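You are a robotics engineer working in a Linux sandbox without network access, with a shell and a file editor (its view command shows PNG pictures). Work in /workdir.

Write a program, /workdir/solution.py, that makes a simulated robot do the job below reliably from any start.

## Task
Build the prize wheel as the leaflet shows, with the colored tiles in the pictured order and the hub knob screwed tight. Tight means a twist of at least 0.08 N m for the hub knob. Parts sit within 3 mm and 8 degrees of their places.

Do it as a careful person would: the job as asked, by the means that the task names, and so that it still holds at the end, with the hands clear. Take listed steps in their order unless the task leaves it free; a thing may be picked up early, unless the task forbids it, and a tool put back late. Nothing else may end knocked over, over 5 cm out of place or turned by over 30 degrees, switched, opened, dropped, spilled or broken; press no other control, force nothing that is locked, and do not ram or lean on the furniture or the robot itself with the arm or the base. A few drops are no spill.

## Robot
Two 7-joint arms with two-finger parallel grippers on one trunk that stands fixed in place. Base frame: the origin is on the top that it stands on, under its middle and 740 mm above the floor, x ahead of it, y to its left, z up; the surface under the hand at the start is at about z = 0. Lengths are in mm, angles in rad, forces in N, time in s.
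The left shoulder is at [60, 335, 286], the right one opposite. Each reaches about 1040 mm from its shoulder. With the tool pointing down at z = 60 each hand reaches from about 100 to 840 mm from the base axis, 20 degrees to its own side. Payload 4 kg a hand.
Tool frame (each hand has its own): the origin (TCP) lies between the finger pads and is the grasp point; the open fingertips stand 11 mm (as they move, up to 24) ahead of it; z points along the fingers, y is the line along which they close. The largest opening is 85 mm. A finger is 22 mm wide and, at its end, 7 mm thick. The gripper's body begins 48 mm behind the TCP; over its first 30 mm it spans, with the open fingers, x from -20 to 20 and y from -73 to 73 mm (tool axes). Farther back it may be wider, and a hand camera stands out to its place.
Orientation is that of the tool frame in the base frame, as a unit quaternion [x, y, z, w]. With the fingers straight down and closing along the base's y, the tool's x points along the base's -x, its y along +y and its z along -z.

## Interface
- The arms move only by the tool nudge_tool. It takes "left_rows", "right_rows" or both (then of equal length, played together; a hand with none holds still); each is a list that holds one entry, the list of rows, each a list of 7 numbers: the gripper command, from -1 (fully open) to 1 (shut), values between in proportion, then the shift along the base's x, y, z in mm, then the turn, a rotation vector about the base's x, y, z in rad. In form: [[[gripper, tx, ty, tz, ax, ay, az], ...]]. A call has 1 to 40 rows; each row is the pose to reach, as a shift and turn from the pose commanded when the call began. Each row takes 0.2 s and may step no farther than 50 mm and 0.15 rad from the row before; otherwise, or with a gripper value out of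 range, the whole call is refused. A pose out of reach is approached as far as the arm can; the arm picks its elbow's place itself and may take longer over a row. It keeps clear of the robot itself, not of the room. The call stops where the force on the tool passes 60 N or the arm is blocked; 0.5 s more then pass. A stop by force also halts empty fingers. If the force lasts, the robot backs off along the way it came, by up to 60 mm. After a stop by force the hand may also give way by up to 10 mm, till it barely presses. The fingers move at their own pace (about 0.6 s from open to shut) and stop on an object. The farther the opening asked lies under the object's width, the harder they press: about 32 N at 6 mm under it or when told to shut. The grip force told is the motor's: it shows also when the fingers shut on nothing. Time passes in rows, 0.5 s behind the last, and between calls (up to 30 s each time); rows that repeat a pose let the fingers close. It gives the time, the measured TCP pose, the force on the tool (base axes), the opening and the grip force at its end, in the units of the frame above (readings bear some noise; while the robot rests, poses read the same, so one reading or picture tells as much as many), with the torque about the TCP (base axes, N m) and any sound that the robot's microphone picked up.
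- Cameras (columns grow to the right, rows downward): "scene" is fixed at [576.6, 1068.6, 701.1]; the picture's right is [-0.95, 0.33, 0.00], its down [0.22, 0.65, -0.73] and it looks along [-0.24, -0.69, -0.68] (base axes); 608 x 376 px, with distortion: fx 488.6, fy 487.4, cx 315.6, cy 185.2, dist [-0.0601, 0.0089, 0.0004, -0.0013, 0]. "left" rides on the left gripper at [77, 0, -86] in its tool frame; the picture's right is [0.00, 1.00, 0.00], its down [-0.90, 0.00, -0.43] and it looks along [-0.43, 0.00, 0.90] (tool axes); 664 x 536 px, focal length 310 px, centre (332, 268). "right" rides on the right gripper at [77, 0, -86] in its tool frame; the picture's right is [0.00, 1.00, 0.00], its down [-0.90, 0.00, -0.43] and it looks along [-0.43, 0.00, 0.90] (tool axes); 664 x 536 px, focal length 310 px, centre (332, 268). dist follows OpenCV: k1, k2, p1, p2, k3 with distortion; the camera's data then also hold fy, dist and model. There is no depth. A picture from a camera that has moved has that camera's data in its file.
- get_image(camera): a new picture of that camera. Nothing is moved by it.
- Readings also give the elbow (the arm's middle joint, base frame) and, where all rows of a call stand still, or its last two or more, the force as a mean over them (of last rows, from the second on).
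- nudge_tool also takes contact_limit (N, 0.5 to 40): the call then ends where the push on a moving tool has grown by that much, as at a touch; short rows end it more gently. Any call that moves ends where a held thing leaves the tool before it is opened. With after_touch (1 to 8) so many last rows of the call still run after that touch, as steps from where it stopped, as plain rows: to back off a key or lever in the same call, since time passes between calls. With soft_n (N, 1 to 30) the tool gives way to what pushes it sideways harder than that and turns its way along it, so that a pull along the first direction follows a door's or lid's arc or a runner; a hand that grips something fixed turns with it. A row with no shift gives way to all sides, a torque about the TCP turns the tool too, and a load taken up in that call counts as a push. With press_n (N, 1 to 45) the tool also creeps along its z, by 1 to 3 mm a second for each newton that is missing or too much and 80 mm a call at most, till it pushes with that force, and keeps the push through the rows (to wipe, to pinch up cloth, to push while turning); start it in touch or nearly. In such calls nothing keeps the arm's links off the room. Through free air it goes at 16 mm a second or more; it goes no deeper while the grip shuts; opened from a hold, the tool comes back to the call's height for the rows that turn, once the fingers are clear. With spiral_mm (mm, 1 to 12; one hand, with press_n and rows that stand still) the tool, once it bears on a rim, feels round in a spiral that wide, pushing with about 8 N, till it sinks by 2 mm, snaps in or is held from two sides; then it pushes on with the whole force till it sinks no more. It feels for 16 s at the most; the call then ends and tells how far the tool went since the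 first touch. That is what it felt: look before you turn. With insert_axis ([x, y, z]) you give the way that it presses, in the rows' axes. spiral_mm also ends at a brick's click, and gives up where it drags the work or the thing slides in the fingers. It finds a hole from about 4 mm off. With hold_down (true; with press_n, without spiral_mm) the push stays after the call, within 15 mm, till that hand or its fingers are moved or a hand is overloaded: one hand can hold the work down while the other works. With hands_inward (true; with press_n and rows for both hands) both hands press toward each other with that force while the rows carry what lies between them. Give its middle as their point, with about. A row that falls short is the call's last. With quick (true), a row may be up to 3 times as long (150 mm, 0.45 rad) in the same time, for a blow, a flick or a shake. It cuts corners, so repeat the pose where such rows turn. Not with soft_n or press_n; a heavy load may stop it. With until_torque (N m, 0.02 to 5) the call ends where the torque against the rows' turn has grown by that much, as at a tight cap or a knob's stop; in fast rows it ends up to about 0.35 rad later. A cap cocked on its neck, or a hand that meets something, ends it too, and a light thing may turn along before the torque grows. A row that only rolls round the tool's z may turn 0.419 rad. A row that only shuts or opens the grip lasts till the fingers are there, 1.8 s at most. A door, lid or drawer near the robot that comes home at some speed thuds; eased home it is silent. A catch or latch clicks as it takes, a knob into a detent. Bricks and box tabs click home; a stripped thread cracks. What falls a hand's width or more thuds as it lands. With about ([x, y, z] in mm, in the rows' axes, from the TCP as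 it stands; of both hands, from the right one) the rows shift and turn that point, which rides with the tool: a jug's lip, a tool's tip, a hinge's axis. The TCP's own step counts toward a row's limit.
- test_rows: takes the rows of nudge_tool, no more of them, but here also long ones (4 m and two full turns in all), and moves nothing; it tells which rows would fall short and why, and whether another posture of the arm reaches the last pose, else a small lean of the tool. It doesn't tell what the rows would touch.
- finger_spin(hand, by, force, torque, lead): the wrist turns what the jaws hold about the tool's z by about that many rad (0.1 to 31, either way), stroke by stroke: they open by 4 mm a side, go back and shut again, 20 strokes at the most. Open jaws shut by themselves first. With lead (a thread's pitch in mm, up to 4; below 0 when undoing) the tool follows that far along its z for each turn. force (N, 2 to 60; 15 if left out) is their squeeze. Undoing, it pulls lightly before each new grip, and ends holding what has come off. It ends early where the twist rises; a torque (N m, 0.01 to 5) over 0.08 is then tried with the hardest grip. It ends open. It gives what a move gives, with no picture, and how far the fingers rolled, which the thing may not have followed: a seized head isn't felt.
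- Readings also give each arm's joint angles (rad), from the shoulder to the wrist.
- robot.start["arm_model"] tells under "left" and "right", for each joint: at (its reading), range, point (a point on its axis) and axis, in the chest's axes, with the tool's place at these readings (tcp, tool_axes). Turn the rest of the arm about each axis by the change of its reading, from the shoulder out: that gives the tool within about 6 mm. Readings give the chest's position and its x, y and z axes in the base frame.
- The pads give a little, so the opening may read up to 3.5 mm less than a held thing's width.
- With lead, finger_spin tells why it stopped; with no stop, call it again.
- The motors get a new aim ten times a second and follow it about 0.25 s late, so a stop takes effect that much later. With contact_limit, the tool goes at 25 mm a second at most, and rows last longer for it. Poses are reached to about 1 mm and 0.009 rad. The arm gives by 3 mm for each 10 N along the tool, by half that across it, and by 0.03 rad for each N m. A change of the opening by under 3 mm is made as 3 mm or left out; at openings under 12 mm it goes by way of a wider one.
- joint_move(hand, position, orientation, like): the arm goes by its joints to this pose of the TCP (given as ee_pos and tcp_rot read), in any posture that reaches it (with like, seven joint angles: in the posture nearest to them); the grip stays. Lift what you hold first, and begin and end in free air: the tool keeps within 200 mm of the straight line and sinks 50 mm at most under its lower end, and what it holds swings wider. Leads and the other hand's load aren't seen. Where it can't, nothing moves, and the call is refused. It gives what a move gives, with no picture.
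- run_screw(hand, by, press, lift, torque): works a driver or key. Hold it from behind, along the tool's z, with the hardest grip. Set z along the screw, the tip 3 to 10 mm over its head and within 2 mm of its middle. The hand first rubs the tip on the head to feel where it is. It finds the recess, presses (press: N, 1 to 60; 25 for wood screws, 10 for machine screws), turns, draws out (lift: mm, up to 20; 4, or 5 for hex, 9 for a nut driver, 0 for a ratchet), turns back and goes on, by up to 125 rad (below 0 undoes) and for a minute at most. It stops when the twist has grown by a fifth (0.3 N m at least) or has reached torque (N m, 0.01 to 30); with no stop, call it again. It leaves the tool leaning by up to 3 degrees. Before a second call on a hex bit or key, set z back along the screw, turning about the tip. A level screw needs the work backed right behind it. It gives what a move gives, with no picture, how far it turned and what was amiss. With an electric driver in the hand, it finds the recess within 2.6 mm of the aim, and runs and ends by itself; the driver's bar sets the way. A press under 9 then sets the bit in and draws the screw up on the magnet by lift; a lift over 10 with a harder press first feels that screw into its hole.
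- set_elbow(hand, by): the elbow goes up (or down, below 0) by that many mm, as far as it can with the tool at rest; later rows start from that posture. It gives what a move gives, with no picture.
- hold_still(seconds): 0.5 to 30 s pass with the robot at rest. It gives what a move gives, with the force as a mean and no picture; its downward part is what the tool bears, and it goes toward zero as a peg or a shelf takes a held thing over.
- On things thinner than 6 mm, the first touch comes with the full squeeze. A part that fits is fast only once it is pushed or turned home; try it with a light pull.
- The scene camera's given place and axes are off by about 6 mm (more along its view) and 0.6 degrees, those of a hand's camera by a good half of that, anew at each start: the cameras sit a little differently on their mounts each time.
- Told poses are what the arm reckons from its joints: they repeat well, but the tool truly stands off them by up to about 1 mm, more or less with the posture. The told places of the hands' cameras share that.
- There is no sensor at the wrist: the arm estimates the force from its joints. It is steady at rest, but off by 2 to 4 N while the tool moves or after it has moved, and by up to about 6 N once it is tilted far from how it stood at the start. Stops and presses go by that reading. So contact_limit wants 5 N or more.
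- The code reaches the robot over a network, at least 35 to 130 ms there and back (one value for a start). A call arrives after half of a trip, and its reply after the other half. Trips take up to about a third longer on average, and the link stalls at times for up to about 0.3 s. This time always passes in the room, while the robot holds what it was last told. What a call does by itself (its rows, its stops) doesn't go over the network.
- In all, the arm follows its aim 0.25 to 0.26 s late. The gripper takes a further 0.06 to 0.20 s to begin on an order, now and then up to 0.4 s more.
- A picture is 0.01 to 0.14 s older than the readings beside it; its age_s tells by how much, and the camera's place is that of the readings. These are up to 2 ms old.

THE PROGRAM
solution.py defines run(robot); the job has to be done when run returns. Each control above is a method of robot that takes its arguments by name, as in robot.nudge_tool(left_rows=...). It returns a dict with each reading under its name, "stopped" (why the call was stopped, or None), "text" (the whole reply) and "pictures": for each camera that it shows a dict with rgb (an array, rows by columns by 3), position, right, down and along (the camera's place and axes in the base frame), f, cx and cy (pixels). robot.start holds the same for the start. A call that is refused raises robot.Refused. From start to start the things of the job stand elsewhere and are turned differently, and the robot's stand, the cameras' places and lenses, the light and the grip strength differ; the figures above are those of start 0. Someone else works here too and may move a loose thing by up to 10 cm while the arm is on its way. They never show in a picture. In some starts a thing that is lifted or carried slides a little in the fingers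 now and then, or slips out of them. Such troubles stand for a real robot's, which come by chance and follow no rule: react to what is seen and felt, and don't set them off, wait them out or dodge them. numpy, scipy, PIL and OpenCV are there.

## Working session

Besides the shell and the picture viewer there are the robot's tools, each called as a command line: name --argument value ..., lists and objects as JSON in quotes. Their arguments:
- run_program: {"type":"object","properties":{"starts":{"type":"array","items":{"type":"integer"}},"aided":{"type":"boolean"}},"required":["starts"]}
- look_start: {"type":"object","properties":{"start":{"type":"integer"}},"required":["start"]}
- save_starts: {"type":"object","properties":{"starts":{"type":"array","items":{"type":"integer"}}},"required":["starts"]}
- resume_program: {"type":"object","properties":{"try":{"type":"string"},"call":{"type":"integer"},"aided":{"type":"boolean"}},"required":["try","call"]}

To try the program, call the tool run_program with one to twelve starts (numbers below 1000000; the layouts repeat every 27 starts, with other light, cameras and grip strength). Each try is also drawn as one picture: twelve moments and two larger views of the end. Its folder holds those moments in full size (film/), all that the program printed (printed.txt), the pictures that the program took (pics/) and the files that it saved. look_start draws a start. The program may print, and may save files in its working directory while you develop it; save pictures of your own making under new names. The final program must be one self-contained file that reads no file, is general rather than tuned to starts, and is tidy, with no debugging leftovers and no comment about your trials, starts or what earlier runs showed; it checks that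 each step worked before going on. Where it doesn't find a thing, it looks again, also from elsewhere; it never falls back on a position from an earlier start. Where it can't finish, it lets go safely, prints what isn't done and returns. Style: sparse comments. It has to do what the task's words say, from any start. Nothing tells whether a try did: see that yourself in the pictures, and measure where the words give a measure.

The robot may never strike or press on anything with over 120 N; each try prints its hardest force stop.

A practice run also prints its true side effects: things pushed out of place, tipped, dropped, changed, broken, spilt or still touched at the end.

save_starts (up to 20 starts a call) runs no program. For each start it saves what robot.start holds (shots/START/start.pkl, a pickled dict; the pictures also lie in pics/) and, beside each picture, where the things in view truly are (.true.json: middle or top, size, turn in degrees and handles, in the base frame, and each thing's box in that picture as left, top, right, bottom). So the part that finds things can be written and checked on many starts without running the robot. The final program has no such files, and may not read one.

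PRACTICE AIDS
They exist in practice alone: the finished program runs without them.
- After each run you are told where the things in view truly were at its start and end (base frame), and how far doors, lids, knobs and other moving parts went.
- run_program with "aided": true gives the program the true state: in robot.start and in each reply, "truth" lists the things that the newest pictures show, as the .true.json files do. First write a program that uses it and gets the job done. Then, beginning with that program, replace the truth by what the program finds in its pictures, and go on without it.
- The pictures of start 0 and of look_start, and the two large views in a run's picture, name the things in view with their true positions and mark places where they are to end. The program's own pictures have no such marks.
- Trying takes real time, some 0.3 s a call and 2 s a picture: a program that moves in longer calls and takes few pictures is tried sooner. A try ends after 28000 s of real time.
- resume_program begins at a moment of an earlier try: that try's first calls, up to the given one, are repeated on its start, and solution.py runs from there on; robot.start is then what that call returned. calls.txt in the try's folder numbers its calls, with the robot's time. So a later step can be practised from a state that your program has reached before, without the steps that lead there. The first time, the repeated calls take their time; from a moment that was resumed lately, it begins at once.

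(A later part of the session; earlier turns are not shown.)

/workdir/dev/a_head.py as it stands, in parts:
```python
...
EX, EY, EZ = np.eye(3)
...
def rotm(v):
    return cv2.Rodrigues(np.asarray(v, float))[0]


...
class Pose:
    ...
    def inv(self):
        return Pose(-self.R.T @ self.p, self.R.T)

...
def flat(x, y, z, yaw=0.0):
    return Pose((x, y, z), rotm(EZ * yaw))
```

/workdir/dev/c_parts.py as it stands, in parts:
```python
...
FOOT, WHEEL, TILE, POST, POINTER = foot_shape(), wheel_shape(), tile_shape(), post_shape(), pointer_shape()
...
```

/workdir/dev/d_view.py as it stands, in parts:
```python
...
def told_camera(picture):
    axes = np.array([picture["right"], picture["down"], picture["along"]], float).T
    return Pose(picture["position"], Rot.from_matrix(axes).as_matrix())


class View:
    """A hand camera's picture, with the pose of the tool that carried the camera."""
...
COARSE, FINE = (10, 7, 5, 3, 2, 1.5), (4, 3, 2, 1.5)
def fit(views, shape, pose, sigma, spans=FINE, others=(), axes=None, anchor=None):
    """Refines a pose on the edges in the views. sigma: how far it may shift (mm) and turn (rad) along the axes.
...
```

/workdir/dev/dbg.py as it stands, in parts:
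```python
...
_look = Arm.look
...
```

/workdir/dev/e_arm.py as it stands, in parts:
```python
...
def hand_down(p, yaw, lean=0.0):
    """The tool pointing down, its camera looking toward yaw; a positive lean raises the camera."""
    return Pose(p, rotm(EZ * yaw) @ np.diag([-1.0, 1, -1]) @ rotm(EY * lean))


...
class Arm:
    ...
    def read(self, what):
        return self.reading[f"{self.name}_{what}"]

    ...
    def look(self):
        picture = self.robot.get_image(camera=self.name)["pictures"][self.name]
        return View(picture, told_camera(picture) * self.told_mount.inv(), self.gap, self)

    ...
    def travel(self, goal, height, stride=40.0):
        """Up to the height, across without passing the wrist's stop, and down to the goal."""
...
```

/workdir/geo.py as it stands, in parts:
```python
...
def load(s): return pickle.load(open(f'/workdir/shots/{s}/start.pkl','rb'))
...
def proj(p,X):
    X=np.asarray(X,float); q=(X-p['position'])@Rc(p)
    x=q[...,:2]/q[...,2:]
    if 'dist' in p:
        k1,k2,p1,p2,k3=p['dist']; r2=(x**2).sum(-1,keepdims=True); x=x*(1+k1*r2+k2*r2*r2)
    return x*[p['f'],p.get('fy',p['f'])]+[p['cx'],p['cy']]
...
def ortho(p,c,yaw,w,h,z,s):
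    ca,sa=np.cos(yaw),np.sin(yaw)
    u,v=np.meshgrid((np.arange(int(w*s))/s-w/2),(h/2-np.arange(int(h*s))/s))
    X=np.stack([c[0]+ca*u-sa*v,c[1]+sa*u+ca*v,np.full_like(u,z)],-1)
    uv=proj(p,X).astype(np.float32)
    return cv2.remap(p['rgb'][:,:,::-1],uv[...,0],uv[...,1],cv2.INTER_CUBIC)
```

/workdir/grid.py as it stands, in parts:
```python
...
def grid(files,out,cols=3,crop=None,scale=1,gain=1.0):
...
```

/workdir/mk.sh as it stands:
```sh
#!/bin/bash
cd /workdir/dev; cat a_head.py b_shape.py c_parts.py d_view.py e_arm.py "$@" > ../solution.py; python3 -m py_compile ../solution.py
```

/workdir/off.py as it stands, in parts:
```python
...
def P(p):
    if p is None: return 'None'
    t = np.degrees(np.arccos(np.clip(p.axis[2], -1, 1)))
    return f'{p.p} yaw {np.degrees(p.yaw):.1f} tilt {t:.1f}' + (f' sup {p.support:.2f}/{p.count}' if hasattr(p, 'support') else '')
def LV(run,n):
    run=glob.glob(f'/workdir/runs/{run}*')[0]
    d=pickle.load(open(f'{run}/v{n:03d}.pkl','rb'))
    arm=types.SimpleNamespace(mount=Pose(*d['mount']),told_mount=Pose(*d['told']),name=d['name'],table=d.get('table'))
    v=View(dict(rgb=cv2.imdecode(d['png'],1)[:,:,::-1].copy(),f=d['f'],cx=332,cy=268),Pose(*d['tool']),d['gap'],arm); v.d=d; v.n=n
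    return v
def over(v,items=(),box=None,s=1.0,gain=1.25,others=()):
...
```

View /workdir/v/a.png

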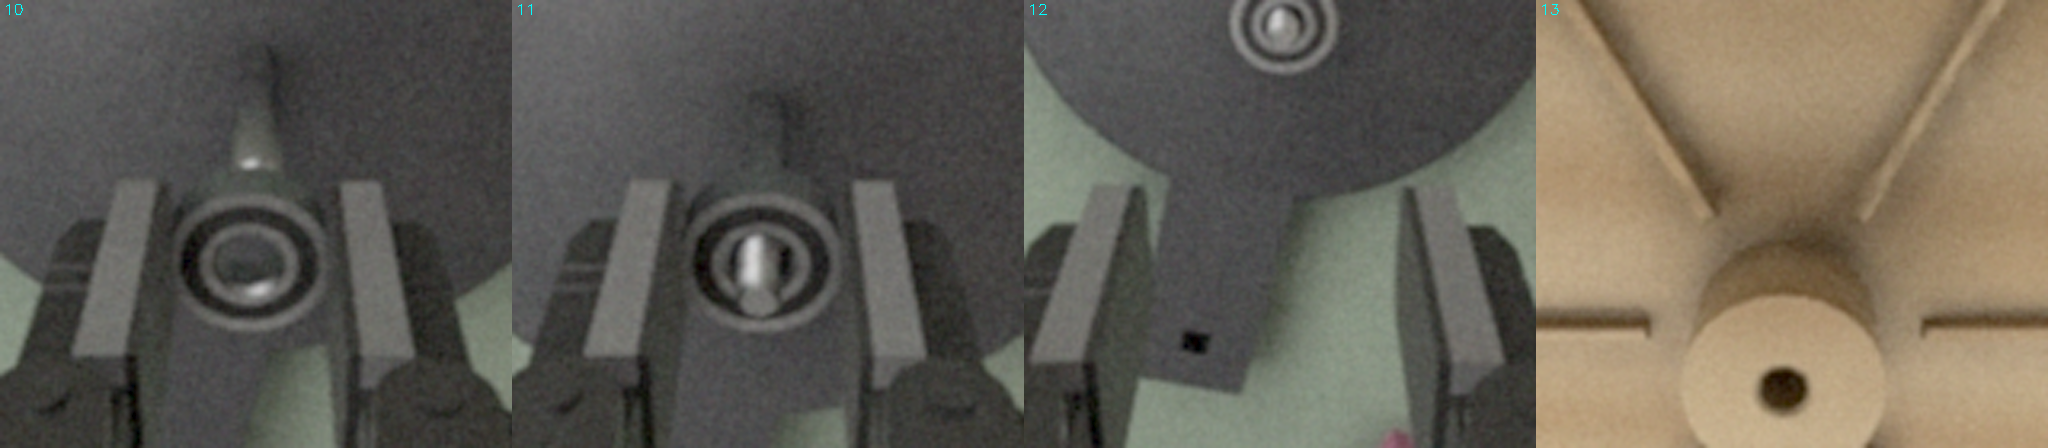

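run_program --starts '[0]' --aided true

```text
start 0: the program ran to its end; ended at 20 s after 30 calls; force stops 0; side effects: none; picture: runs/008_start0/film.png
truly, at the start (base frame, mm): prize wheel foot middle [359.0, 322.0, 36.0], turned -147.0 degrees; ball bearing middle [427.0, 662.0, 19.0], turned -135.0 degrees; wooden wheel middle [587.0, 496.0, 16.0], turned -135.0 degrees; prize tile middle [274.0, 154.0, 7.0], turned -134.0 degrees; brass peg middle [470.0, 647.0, 27.0], turned -135.0 degrees; prize tile middle [144.0, 273.0, 7.0], turned -152.0 degrees; brass peg middle [442.0, 619.0, 27.0], turned -135.0 degrees; prize tile middle [103.0, 104.0, 7.0], turned -122.0 degrees; brass peg middle [414.0, 590.0, 27.0], turned -135.0 degrees; prize tile middle [187.0, 53.0, 7.0], turned -113.0 degrees; brass peg middle [385.0, 562.0, 27.0], turned -135.0 degrees; prize tile middle [193.0, 186.0, 7.0], turned -147.0 degrees; brass peg middle [357.0, 534.0, 27.0], turned -135.0 degrees; prize tile middle [28.0, 210.0, 7.0], turned -120.0 degrees; brass peg middle [329.0, 506.0, 27.0], turned -135.0 degrees; nylon washer middle [391.0, 627.0, 17.0], turned -135.0 degrees
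truly, at the end (base frame, mm): prize wheel foot middle [359.0, 322.0, 36.0], turned -147.0 degrees; ball bearing middle [427.0, 662.0, 19.0], turned -135.0 degrees; wooden wheel middle [587.0, 496.0, 16.0], turned -135.0 degrees; prize tile middle [274.0, 154.0, 7.0], turned -134.0 degrees; brass peg middle [470.0, 647.0, 27.0], turned -135.0 degrees; prize tile middle [144.0, 273.0, 7.0], turned -152.0 degrees; brass peg middle [442.0, 619.0, 27.0], turned -135.0 degrees; prize tile middle [103.0, 104.0, 7.0], turned -122.0 degrees; brass peg middle [414.0, 590.0, 27.0], turned -135.0 degrees; prize tile middle [187.0, 53.0, 7.0], turned -113.0 degrees; brass peg middle [385.0, 562.0, 27.0], turned -135.0 degrees; prize tile middle [193.0, 186.0, 7.0], turned -147.0 degrees; brass peg middle [357.0, 534.0, 27.0], turned -135.0 degrees; prize tile middle [28.0, 210.0, 7.0], turned -120.0 degrees; brass peg middle [329.0, 506.0, 27.0], turned -135.0 degrees; nylon washer middle [391.0, 627.0, 17.0], turned -135.0 degrees
start cmd [0. 0. 0.] cam [0.07 0.23 0.19] tcp [ 0.5  -0.04 -0.23] rot [-0.25 -0.81  1.42] [-0.28 -0.52  1.13]
again cmd [0. 0. 0.] cam [0.09 0.23 0.28] tcp [ 0.5  -0.04 -0.23] rot [-0.23 -0.96  1.5 ] [-0.28 -0.52  1.13]
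hold cmd [0. 0. 0.] cam [0.09 0.23 0.19] tcp [0.7  0.26 0.17] rot [-0.18 -0.85  1.61] [-1.96 -1.6   2.81]
move cmd [0. 0. 0.] cam [0.19 0.23 0.28] tcp [0.7  0.26 0.17] rot [-0.2  -0.94  1.63] [-1.96 -1.6   2.81]
move cmd [0.3 0.  0. ] cam [-0.12  0.23  0.29] tcp [0.4  0.26 0.17] rot [-0.2  -0.89  1.54] [-1.96 -1.6   2.81]
move cmd [0.6 0.  0. ] cam [-0.51  0.23  0.29] tcp [0.1  0.26 0.17] rot [-0.18 -0.85  1.61] [-1.96 -1.6   2.81]
move cmd [0.3 0.3 0. ] cam [-0.11 -0.07  0.28] tcp [ 0.4  -0.04  0.17] rot [-0.18 -0.89  1.63] [-1.96 -1.6   2.81]
move cmd [ 0.3 -0.7  0. ] cam [-0.12  0.93  0.29] tcp [0.4  0.96 0.17] rot [-0.18 -0.85  1.54] [-1.96 -1.6   2.81]
move cmd [  0.3  -0.7 -20. ] cam [ 0.01 -0.08  0.03] tcp [ 0.5   0.16 -0.43] rot [-0.33  0.1   1.65] [-0.28 -0.52  2.81]
move cmd [  0.3  -0.7 -40. ] cam [-0.03  0.51 -0.19] tcp [ 0.6   0.66 -0.23] rot [-0.44 -0.59  1.63] [-1.96 -1.6   2.81]
move cmd [ 0.3 -0.7  0. ] cam [-0.5   0.45 -0.34] tcp [ 0.5   0.76 -0.03] rot [ 0.01 -1.14  1.44] [ 0.8  -2.2   2.81]
move cmd [40.3 -0.7  0. ] cam [ 0.16  0.38 -0.41] tcp [ 0.9   0.76 -0.03] rot [0.32 0.46 1.44] [-0.28 -0.52  2.81]
move cmd [40.3 39.3  0. ] cam [-0.07  0.9  -0.03] tcp [0.3  0.66 0.27] rot [-1.44 -0.83  2.3 ] [-1.96 -1.6   2.81]
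move cmd [ 0.3 -0.7  0. ] cam [-0.19  0.3   0.38] tcp [-0.1   0.96 -0.23] rot [ 0.92 -1.72  2.29] [ 1.88 -3.89  2.81]
hold cmd [ 0.3 -0.7  0. ] cam [0.09 0.25 0.27] tcp [0.7  0.46 0.37] rot [ 0.07 -0.83  1.67] [-1.97 -1.6   1.13]
```

```bash
cd /workdir; cat > dev/x2.py <<'E'
def run(robot):
    a=Arm(robot,'left'); a.told_mount=Pose([77,0,-85.7],Rot.from_matrix(np.array([[0,1,0],[-0.9027,0,-0.4302],[-0.4302,0,0.9027]]).T).as_matrix())
    a.travel(hand_down([420,330,100],-2),0); robot.hold_still(seconds=1)
    v0=a.look(); cmd=np.zeros(3); out=[]
    def go(*ds):
        ds=np.array(ds,float)
        a.reading=robot.nudge_tool(left_rows=[[[-1,*map(float,d),0,0,0] for d in ds]]); cmd[:]+=ds[-1]
        v=_look(a); out.append(f'{cmd} {v.tool.p-v0.tool.p} e{v.tool.p-v0.tool.p-cmd} {a.read("elbow")}')
    for ax in (EY,EX):
        for s in [1]*5+[-1]*5: go(ax*0.4*s)
    out.append('dither')
    for d in ([0,0,0],[0,.3,0],[0,.3,0],[.3,0,0],[.3,0,0],[-.6,-.6,0],[0,0,0]):
        d=np.array(d); go(d+[2,2,4],d+[1,1,2],d,d)
    out.append('down')
    for k in range(5): go([0,0,-1.5],[0,0,-3],[0,0,-3])
    print('\n'.join(out))
E
./mk.sh dbg.py x2.py
```

```text
(no output)
```

run_program --starts '[0]' --aided true

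```text
start 0: the program ran to its end; ended at 43 s after 67 calls; force stops 0; side effects: none; picture: runs/009_start0/film.png
truly, at the start (base frame, mm): prize wheel foot middle [359.0, 322.0, 36.0], turned -147.0 degrees; ball bearing middle [427.0, 662.0, 19.0], turned -135.0 degrees; wooden wheel middle [587.0, 496.0, 16.0], turned -135.0 degrees; prize tile middle [274.0, 154.0, 7.0], turned -134.0 degrees; brass peg middle [470.0, 647.0, 27.0], turned -135.0 degrees; prize tile middle [144.0, 273.0, 7.0], turned -152.0 degrees; brass peg middle [442.0, 619.0, 27.0], turned -135.0 degrees; prize tile middle [103.0, 104.0, 7.0], turned -122.0 degrees; brass peg middle [414.0, 590.0, 27.0], turned -135.0 degrees; prize tile middle [187.0, 53.0, 7.0], turned -113.0 degrees; brass peg middle [385.0, 562.0, 27.0], turned -135.0 degrees; prize tile middle [193.0, 186.0, 7.0], turned -147.0 degrees; brass peg middle [357.0, 534.0, 27.0], turned -135.0 degrees; prize tile middle [28.0, 210.0, 7.0], turned -120.0 degrees; brass peg middle [329.0, 506.0, 27.0], turned -135.0 degrees; nylon washer middle [391.0, 627.0, 17.0], turned -135.0 degrees
truly, at the end (base frame, mm): prize wheel foot middle [359.0, 322.0, 36.0], turned -147.0 degrees; ball bearing middle [427.0, 662.0, 19.0], turned -135.0 degrees; wooden wheel middle [587.0, 496.0, 16.0], turned -135.0 degrees; prize tile middle [274.0, 154.0, 7.0], turned -134.0 degrees; brass peg middle [470.0, 647.0, 27.0], turned -135.0 degrees; prize tile middle [144.0, 273.0, 7.0], turned -152.0 degrees; brass peg middle [442.0, 619.0, 27.0], turned -135.0 degrees; prize tile middle [103.0, 104.0, 7.0], turned -122.0 degrees; brass peg middle [414.0, 590.0, 27.0], turned -135.0 degrees; prize tile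 middle [187.0, 53.0, 7.0], turned -113.0 degrees; brass peg middle [385.0, 562.0, 27.0], turned -135.0 degrees; prize tile middle [193.0, 186.0, 7.0], turned -147.0 degrees; brass peg middle [357.0, 534.0, 27.0], turned -135.0 degrees; prize tile middle [28.0, 210.0, 7.0], turned -120.0 degrees; brass peg middle [329.0, 506.0, 27.0], turned -135.0 degrees; nylon washer middle [391.0, 627.0, 17.0], turned -135.0 degrees
[0.  0.4 0. ] [0.35 1.07 0.11] e[0.35 0.67 0.11] [240.0, 328.9, 666.0]
[0.  0.8 0. ] [0.23 0.98 0.01] e[0.23 0.18 0.01] [240.0, 328.9, 666.0]
[0.  1.2 0. ] [0.34 0.98 0.11] e[ 0.34 -0.22  0.11] [240.0, 328.9, 666.0]
[0.  1.6 0. ] [ 0.63  2.09 -0.3 ] e[ 0.63  0.49 -0.3 ] [240.0, 328.9, 666.0]
[0. 2. 0.] [ 0.62  2.   -0.3 ] e[ 0.62 -0.   -0.3 ] [240.0, 328.9, 666.0]
[0.  1.6 0. ] [ 0.63  1.99 -0.31] e[ 0.63  0.39 -0.31] [240.0, 328.9, 666.0]
[0.  1.2 0. ] [ 0.63  1.99 -0.31] e[ 0.63  0.79 -0.31] [240.0, 328.9, 666.0]
[0.  0.8 0. ] [ 0.19  0.87 -0.07] e[ 0.19  0.07 -0.07] [240.0, 328.9, 666.0]
[0.  0.4 0. ] [ 0.3   0.97 -0.07] e[ 0.3   0.57 -0.07] [240.0, 328.9, 666.0]
[0. 0. 0.] [-0.04 -0.1  -0.19] e[-0.04 -0.1  -0.19] [239.9, 328.1, 666.1]
[0.4 0.  0. ] [-0.01 -0.12 -0.08] e[-0.41 -0.12 -0.08] [239.9, 328.1, 666.1]
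[0.8 0.  0. ] [ 0.87 -0.4  -0.29] e[ 0.07 -0.4  -0.29] [239.9, 328.1, 666.1]
[1.2 0.  0. ] [ 0.88 -0.4  -0.29] e[-0.32 -0.4  -0.29] [239.9, 328.1, 666.1]
[1.6 0.  0. ] [ 1.17  0.69 -0.18] e[-0.43  0.69 -0.18] [241.1, 329.1, 666.0]
[2. 0. 0.] [ 2.12  0.19 -0.5 ] e[ 0.12  0.19 -0.5 ] [240.9, 327.9, 666.1]
[1.6 0.  0. ] [ 2.13  0.28 -0.4 ] e[ 0.53  0.28 -0.4 ] [240.9, 327.9, 666.1]
[1.2 0.  0. ] [1.22 0.49 0.2 ] e[0.02 0.49 0.2 ] [240.9, 329.0, 666.1]
[0.8 0.  0. ] [1.38 0.4  0.3 ] e[0.58 0.4  0.3 ] [240.0, 328.0, 666.0]
[0.4 0.  0. ] [0.69 0.81 0.4 ] e[0.29 0.81 0.4 ] [240.0, 329.0, 666.0]
[0. 0. 0.] [ 0.22 -0.23  0.41] e[ 0.22 -0.23  0.41] [240.0, 328.0, 666.0]
dither
[0. 0. 0.] [-0.12  0.4   0.31] e[-0.12  0.4   0.31] [240.0, 328.0, 666.0]
[0.  0.3 0. ] [-0.01  0.5   0.61] e[-0.01  0.2   0.61] [239.1, 327.9, 666.0]
[0.  0.6 0. ] [0.08 0.7  0.41] e[0.08 0.1  0.41] [240.1, 327.9, 666.1]
[0.3 0.6 0. ] [0.1  0.89 0.51] e[-0.2   0.29  0.51] [238.9, 328.0, 666.0]
[0.6 0.6 0. ] [1.27 0.79 0.22] e[0.67 0.19 0.22] [240.1, 328.1, 666.1]
[0. 0. 0.] [0.21 0.18 0.51] e[0.21 0.18 0.51] [239.0, 327.8, 667.0]
[0. 0. 0.] [ 0.08  0.38 -0.08] e[ 0.08  0.38 -0.08] [240.0, 327.8, 666.1]
down
[ 0.  0. -3.] [ 0.27  0.3  -2.69] e[0.27 0.3  0.31] [242.0, 328.0, 665.2]
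[ 0.  0. -6.] [ 0.38  0.49 -6.08] e[ 0.38  0.49 -0.08] [245.1, 328.2, 664.3]
[ 0.  0. -9.] [ 0.21  0.28 -9.09] e[ 0.21  0.28 -0.09] [248.1, 328.0, 662.0]
[  0.   0. -12.] [  0.27   0.59 -11.79] e[0.27 0.59 0.21] [249.9, 328.0, 660.9]
[  0.   0. -15.] [ -0.04   0.59 -15.18] e[-0.04  0.59 -0.18] [252.9, 328.1, 660.1]
```

```bash
cd /workdir; head -12 runs/009*/printed.txt
```

```text
[0.  0.4 0. ] [0.35 1.07 0.11] e[0.35 0.67 0.11] [240.0, 328.9, 666.0]
[0.  0.8 0. ] [0.23 0.98 0.01] e[0.23 0.18 0.01] [240.0, 328.9, 666.0]
[0.  1.2 0. ] [0.34 0.98 0.11] e[ 0.34 -0.22  0.11] [240.0, 328.9, 666.0]
[0.  1.6 0. ] [ 0.63  2.09 -0.3 ] e[ 0.63  0.49 -0.3 ] [240.0, 328.9, 666.0]
[0. 2. 0.] [ 0.62  2.   -0.3 ] e[ 0.62 -0.   -0.3 ] [240.0, 328.9, 666.0]
[0.  1.6 0. ] [ 0.63  1.99 -0.31] e[ 0.63  0.39 -0.31] [240.0, 328.9, 666.0]
[0.  1.2 0. ] [ 0.63  1.99 -0.31] e[ 0.63  0.79 -0.31] [240.0, 328.9, 666.0]
[0.  0.8 0. ] [ 0.19  0.87 -0.07] e[ 0.19  0.07 -0.07] [240.0, 328.9, 666.0]
[0.  0.4 0. ] [ 0.3   0.97 -0.07] e[ 0.3   0.57 -0.07] [240.0, 328.9, 666.0]
[0. 0. 0.] [-0.04 -0.1  -0.19] e[-0.04 -0.1  -0.19] [239.9, 328.1, 666.1]
[0.4 0.  0. ] [-0.01 -0.12 -0.08] e[-0.41 -0.12 -0.08] [239.9, 328.1, 666.1]
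[0.8 0.  0. ] [ 0.87 -0.4  -0.29] e[ 0.07 -0.4  -0.29] [239.9, 328.1, 666.1]
```

```bash
cd /workdir; python3 - <<'E'
from off import *
import json
v0=LV('009',1); v0.arm.mount=Pose([77.46,2.13,-89],rotm(np.array([6.05,3.38,-4.54])/1000)@v0.arm.told_mount.R)
foot=fit([v0],FOOT,flat(387.3,340.9,-1,np.radians(-147.3)),[5,5,5,0,0,.1],COARSE); print(P(foot))
fs=sorted(glob.glob('runs/009_start0/pics/*_left.png'))[2:]
cmds=[l[:l.index(']')+1] for l in open('runs/009_start0/printed.txt') if l.startswith('[')]
g0=cv2.cvtColor(v0.rgb,cv2.COLOR_RGB2GRAY)
for f,c in zip(fs,cmds):
    j=json.load(open(f[:-3]+'json')); j['rgb']=cv2.imread(f)[:,:,::-1].copy()
    told=told_camera(j)*v0.arm.told_mount.inv()
    v=View(j,Pose(v0.tool.p+[0,0,told.p[2]-v0.tool.p[2]],v0.tool.R),85,v0.arm)
    p=fit([v],FOOT,foot,[5,5,.001,0,0,.1],(5,3,2,1.5,1.5))
    dtold=(told*v0.tool.inv())(foot.p)-foot.p
    print(c,'seen',(foot.p-p.p)[:2],'told',dtold[:2])
E
```

```text
[387.33 341.07  -3.38] yaw -147.2 tilt 0.0 sup 0.77/365
[0.  0.4 0. ] seen [0.45 1.03] told [0.4  1.03]
[0.  0.8 0. ] seen [0.31 0.94] told [0.25 0.95]
[0.  1.2 0. ] seen [0.36 0.97] told [0.37 0.95]
[0.  1.6 0. ] seen [0.64 1.9 ] told [0.63 2.07]
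[0. 2. 0.] seen [0.58 1.87] told [0.61 1.99]
[0.  1.6 0. ] seen [0.61 1.84] told [0.63 1.99]
[0.  1.2 0. ] seen [0.59 1.84] told [0.63 1.99]
[0.  0.8 0. ] seen [0.26 0.92] told [0.16 0.84]
[0.  0.4 0. ] seen [0.29 0.96] told [0.28 0.93]
[0. 0. 0.] seen [-0.09 -0.02] told [-0.07 -0.1 ]
[0.4 0.  0. ] seen [0.03 0.03] told [-0.03 -0.13]
[0.8 0.  0. ] seen [ 0.99 -0.33] told [ 0.86 -0.4 ]
[1.2 0.  0. ] seen [ 0.91 -0.3 ] told [ 0.87 -0.41]
[1.6 0.  0. ] seen [1.27 0.68] told [1.11 0.67]
[2. 0. 0.] seen [2.15 0.29] told [2.13 0.17]
[1.6 0.  0. ] seen [2.17 0.33] told [2.15 0.27]
[1.2 0.  0. ] seen [1.09 0.66] told [1.24 0.47]
[0.8 0.  0. ] seen [1.61 0.44] told [1.38 0.41]
[0.4 0.  0. ] seen [0.62 0.78] told [0.67 0.82]
[0. 0. 0.] seen [ 0.34 -0.25] told [ 0.2  -0.25]
[0. 0. 0.] seen [0.01 0.5 ] told [-0.13  0.39]
[0.  0.3 0. ] seen [0.15 0.63] told [-0.02  0.49]
[0.  0.6 0. ] seen [0.19 0.77] told [0.07 0.69]
[0.3 0.6 0. ] seen [0.21 1.01] told [0.1  0.89]
[0.6 0.6 0. ] seen [1.17 0.76] told [1.24 0.78]
[0. 0. 0.] seen [0.07 0.25] told [0.21 0.15]
[0. 0. 0.] seen [0.26 0.36] told [0.06 0.36]
[ 0.  0. -3.] seen [0.24 0.45] told [0.22 0.3 ]
[ 0.  0. -6.] seen [0.27 0.42] told [0.34 0.47]
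[ 0.  0. -9.] seen [0.26 0.47] told [0.2  0.27]
[  0.   0. -12.] seen [0.2  0.51] told [0.25 0.59]
[  0.   0. -15.] seen [0.24 0.49] told [-0.05  0.57]
```

```bash
cd /workdir
python3 - <<'E'
from geo import *
from grid import grid
ims=[]
for s in (16,6,9,19):
    p=load(s)['pictures']['scene']; c=(300,150) if s in(16,6) else (300,-150)
    im=ortho(p,c,0,1500,1500,0,0.42)
    for x in range(-400,1100,200):
        for y in range(-800,900,200):
            u,v=int((x-c[0]+750)*.42),int((750-y+c[1])*.42); cv2.circle(im,(u,v),2,(0,0,255),-1)
            if x in(0,400,800) and y%400==0: cv2.putText(im,f'{x},{y}',(u+3,v-3),0,0.35,(0,0,255))
    ims.append(im)
grid(ims[:1]+ims[2:],'v/a.png',3)
# pole: project candidates
ims=[]
for s in (2,5,24,26):
    p=load(s)['pictures']['scene']; im=p['rgb'][:,:,::-1].copy()
    for z in range(0,900,100):
        u=proj(p,[0,0,z]); cv2.circle(im,(int(u[0]),int(u[1])),3,(0,0,255),-1)
    ims.append(im[:,200:])
a=cv2.imread('v/a.png'); b=np.hstack(ims); cv2.imwrite('v/a.png',np.vstack([a,np.pad(b,((0,0),(0,a.shape[1]-b.shape[1]),(0,0)))]))
E
```

```text
(no output)
```

View /workdir/v/a.png

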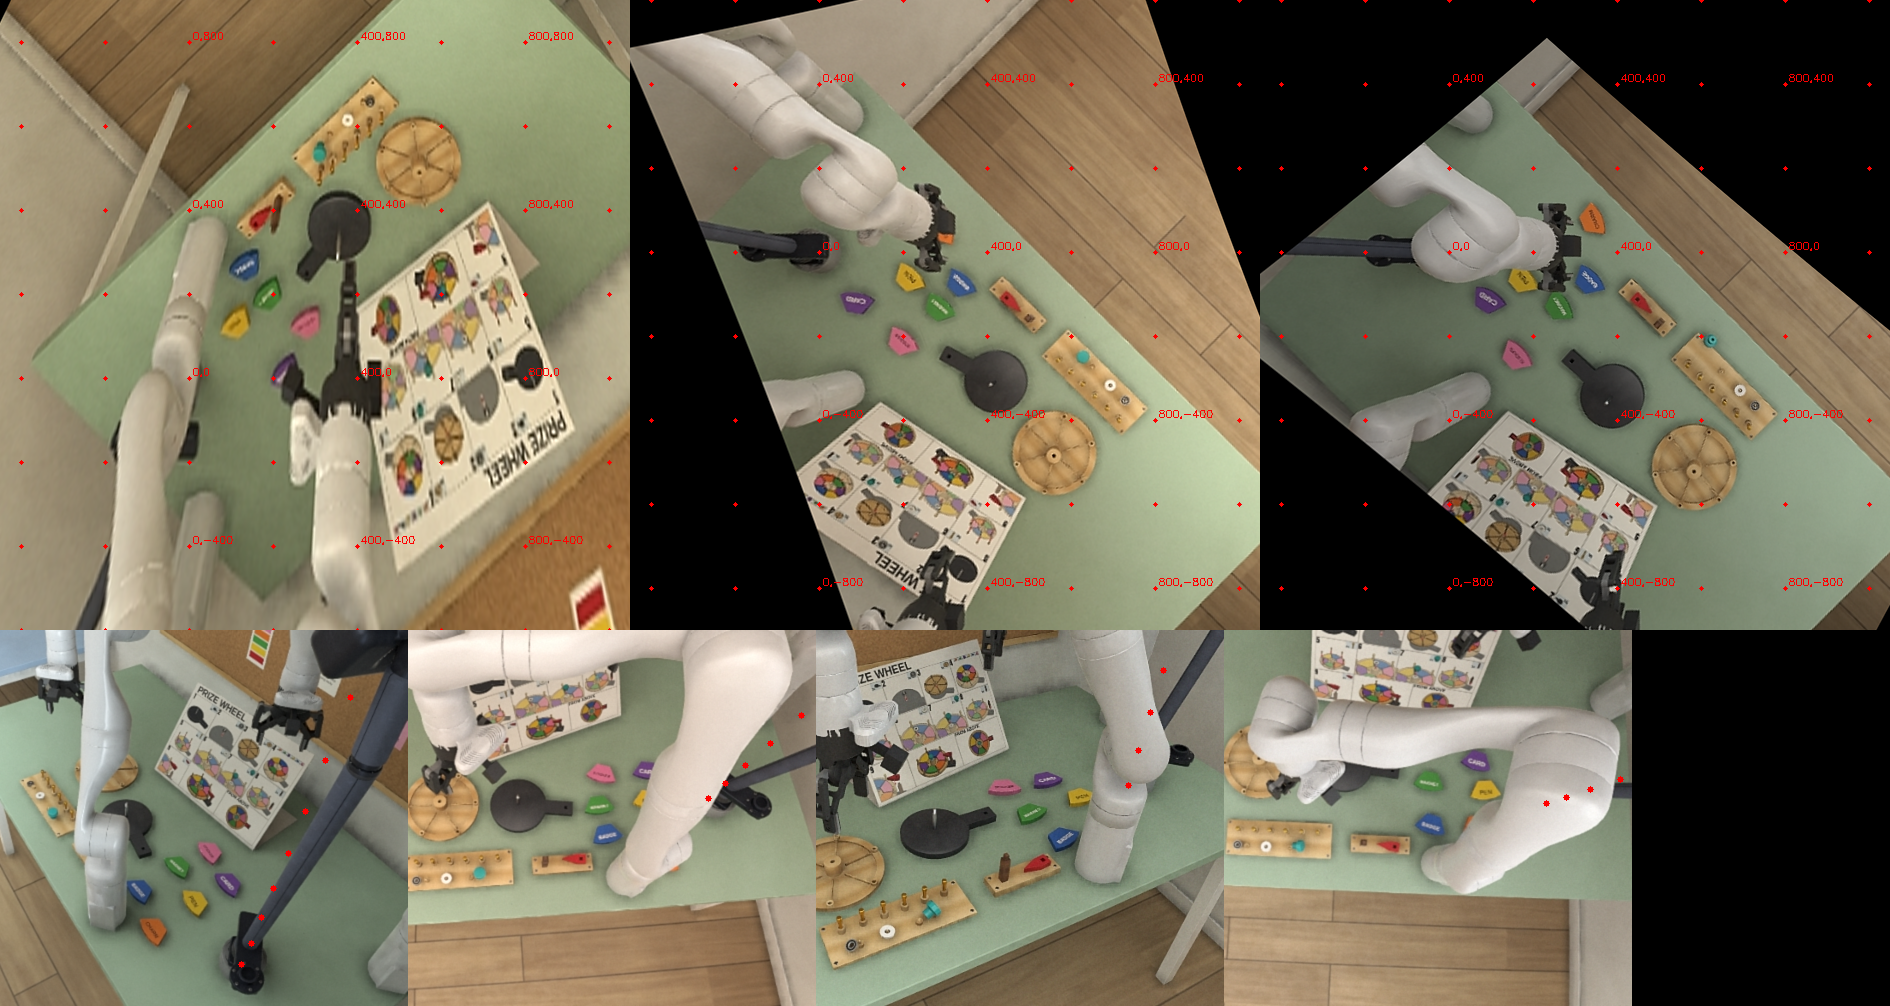

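```bash
cd /workdir && ls -la && cat mk.sh && ls dev runs | head -80
```

```text
total 124
drwxr-xr-x  9 agent agent  4096 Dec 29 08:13 .
drwxr-xr-x 22 root  root   4096 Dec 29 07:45 ..
-rw-r--r--  1 agent agent   569 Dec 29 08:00 P6.pkl
drwxr-xr-x  2 agent agent  4096 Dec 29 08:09 __pycache__
-rw-r--r--  1 agent agent   957 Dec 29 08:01 col.py
-rw-r--r--  1 agent agent  2726 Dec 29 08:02 col2.py
drwxr-xr-x  2 agent agent  4096 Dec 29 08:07 dev
-rw-r--r--  1 agent agent  1330 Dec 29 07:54 geo.py
-rw-r--r--  1 agent agent  1412 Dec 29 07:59 grid.py
-rw-r--r--  1 agent agent   920 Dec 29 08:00 m1.py
-rw-r--r--  1 agent agent  2686 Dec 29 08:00 m2.py
-rw-r--r--  1 agent agent  1602 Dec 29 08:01 m3.py
-rw-r--r--  1 agent agent  4407 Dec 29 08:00 meas.py
-rwxr-xr-x  1 agent agent   144 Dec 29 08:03 mk.sh
-rw-r--r--  1 agent agent   689 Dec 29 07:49 mont.py
-rw-r--r--  1 agent agent  1637 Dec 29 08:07 off.py
drwxr-xr-x  2 agent agent  4096 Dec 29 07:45 pics
drwxr-xr-x 10 agent agent  4096 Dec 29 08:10 runs
drwxr-xr-x 29 agent agent  4096 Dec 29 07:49 shots
-rw-r--r--  1 agent agent 25070 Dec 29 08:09 solution.py
drwxr-xr-x  3 agent agent  4096 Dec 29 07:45 start0
-rw-r--r--  1 agent agent   597 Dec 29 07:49 tr.py
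drwxr-xr-x  2 agent agent  4096 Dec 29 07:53 v
#!/bin/bash
cd /workdir/dev; cat a_head.py b_shape.py c_parts.py d_view.py e_arm.py "$@" > ../solution.py; python3 -m py_compile ../solution.py
dev:
a_head.py
b_shape.py
base.py
c_parts.py
d_view.py
dbg.py
e1.py
e_arm.py
kin.py
x1.py
x2.py

runs:
002_start1
004_start0
005_start0
006_start2
007_start0
007_start7
008_start0
009_start0
```

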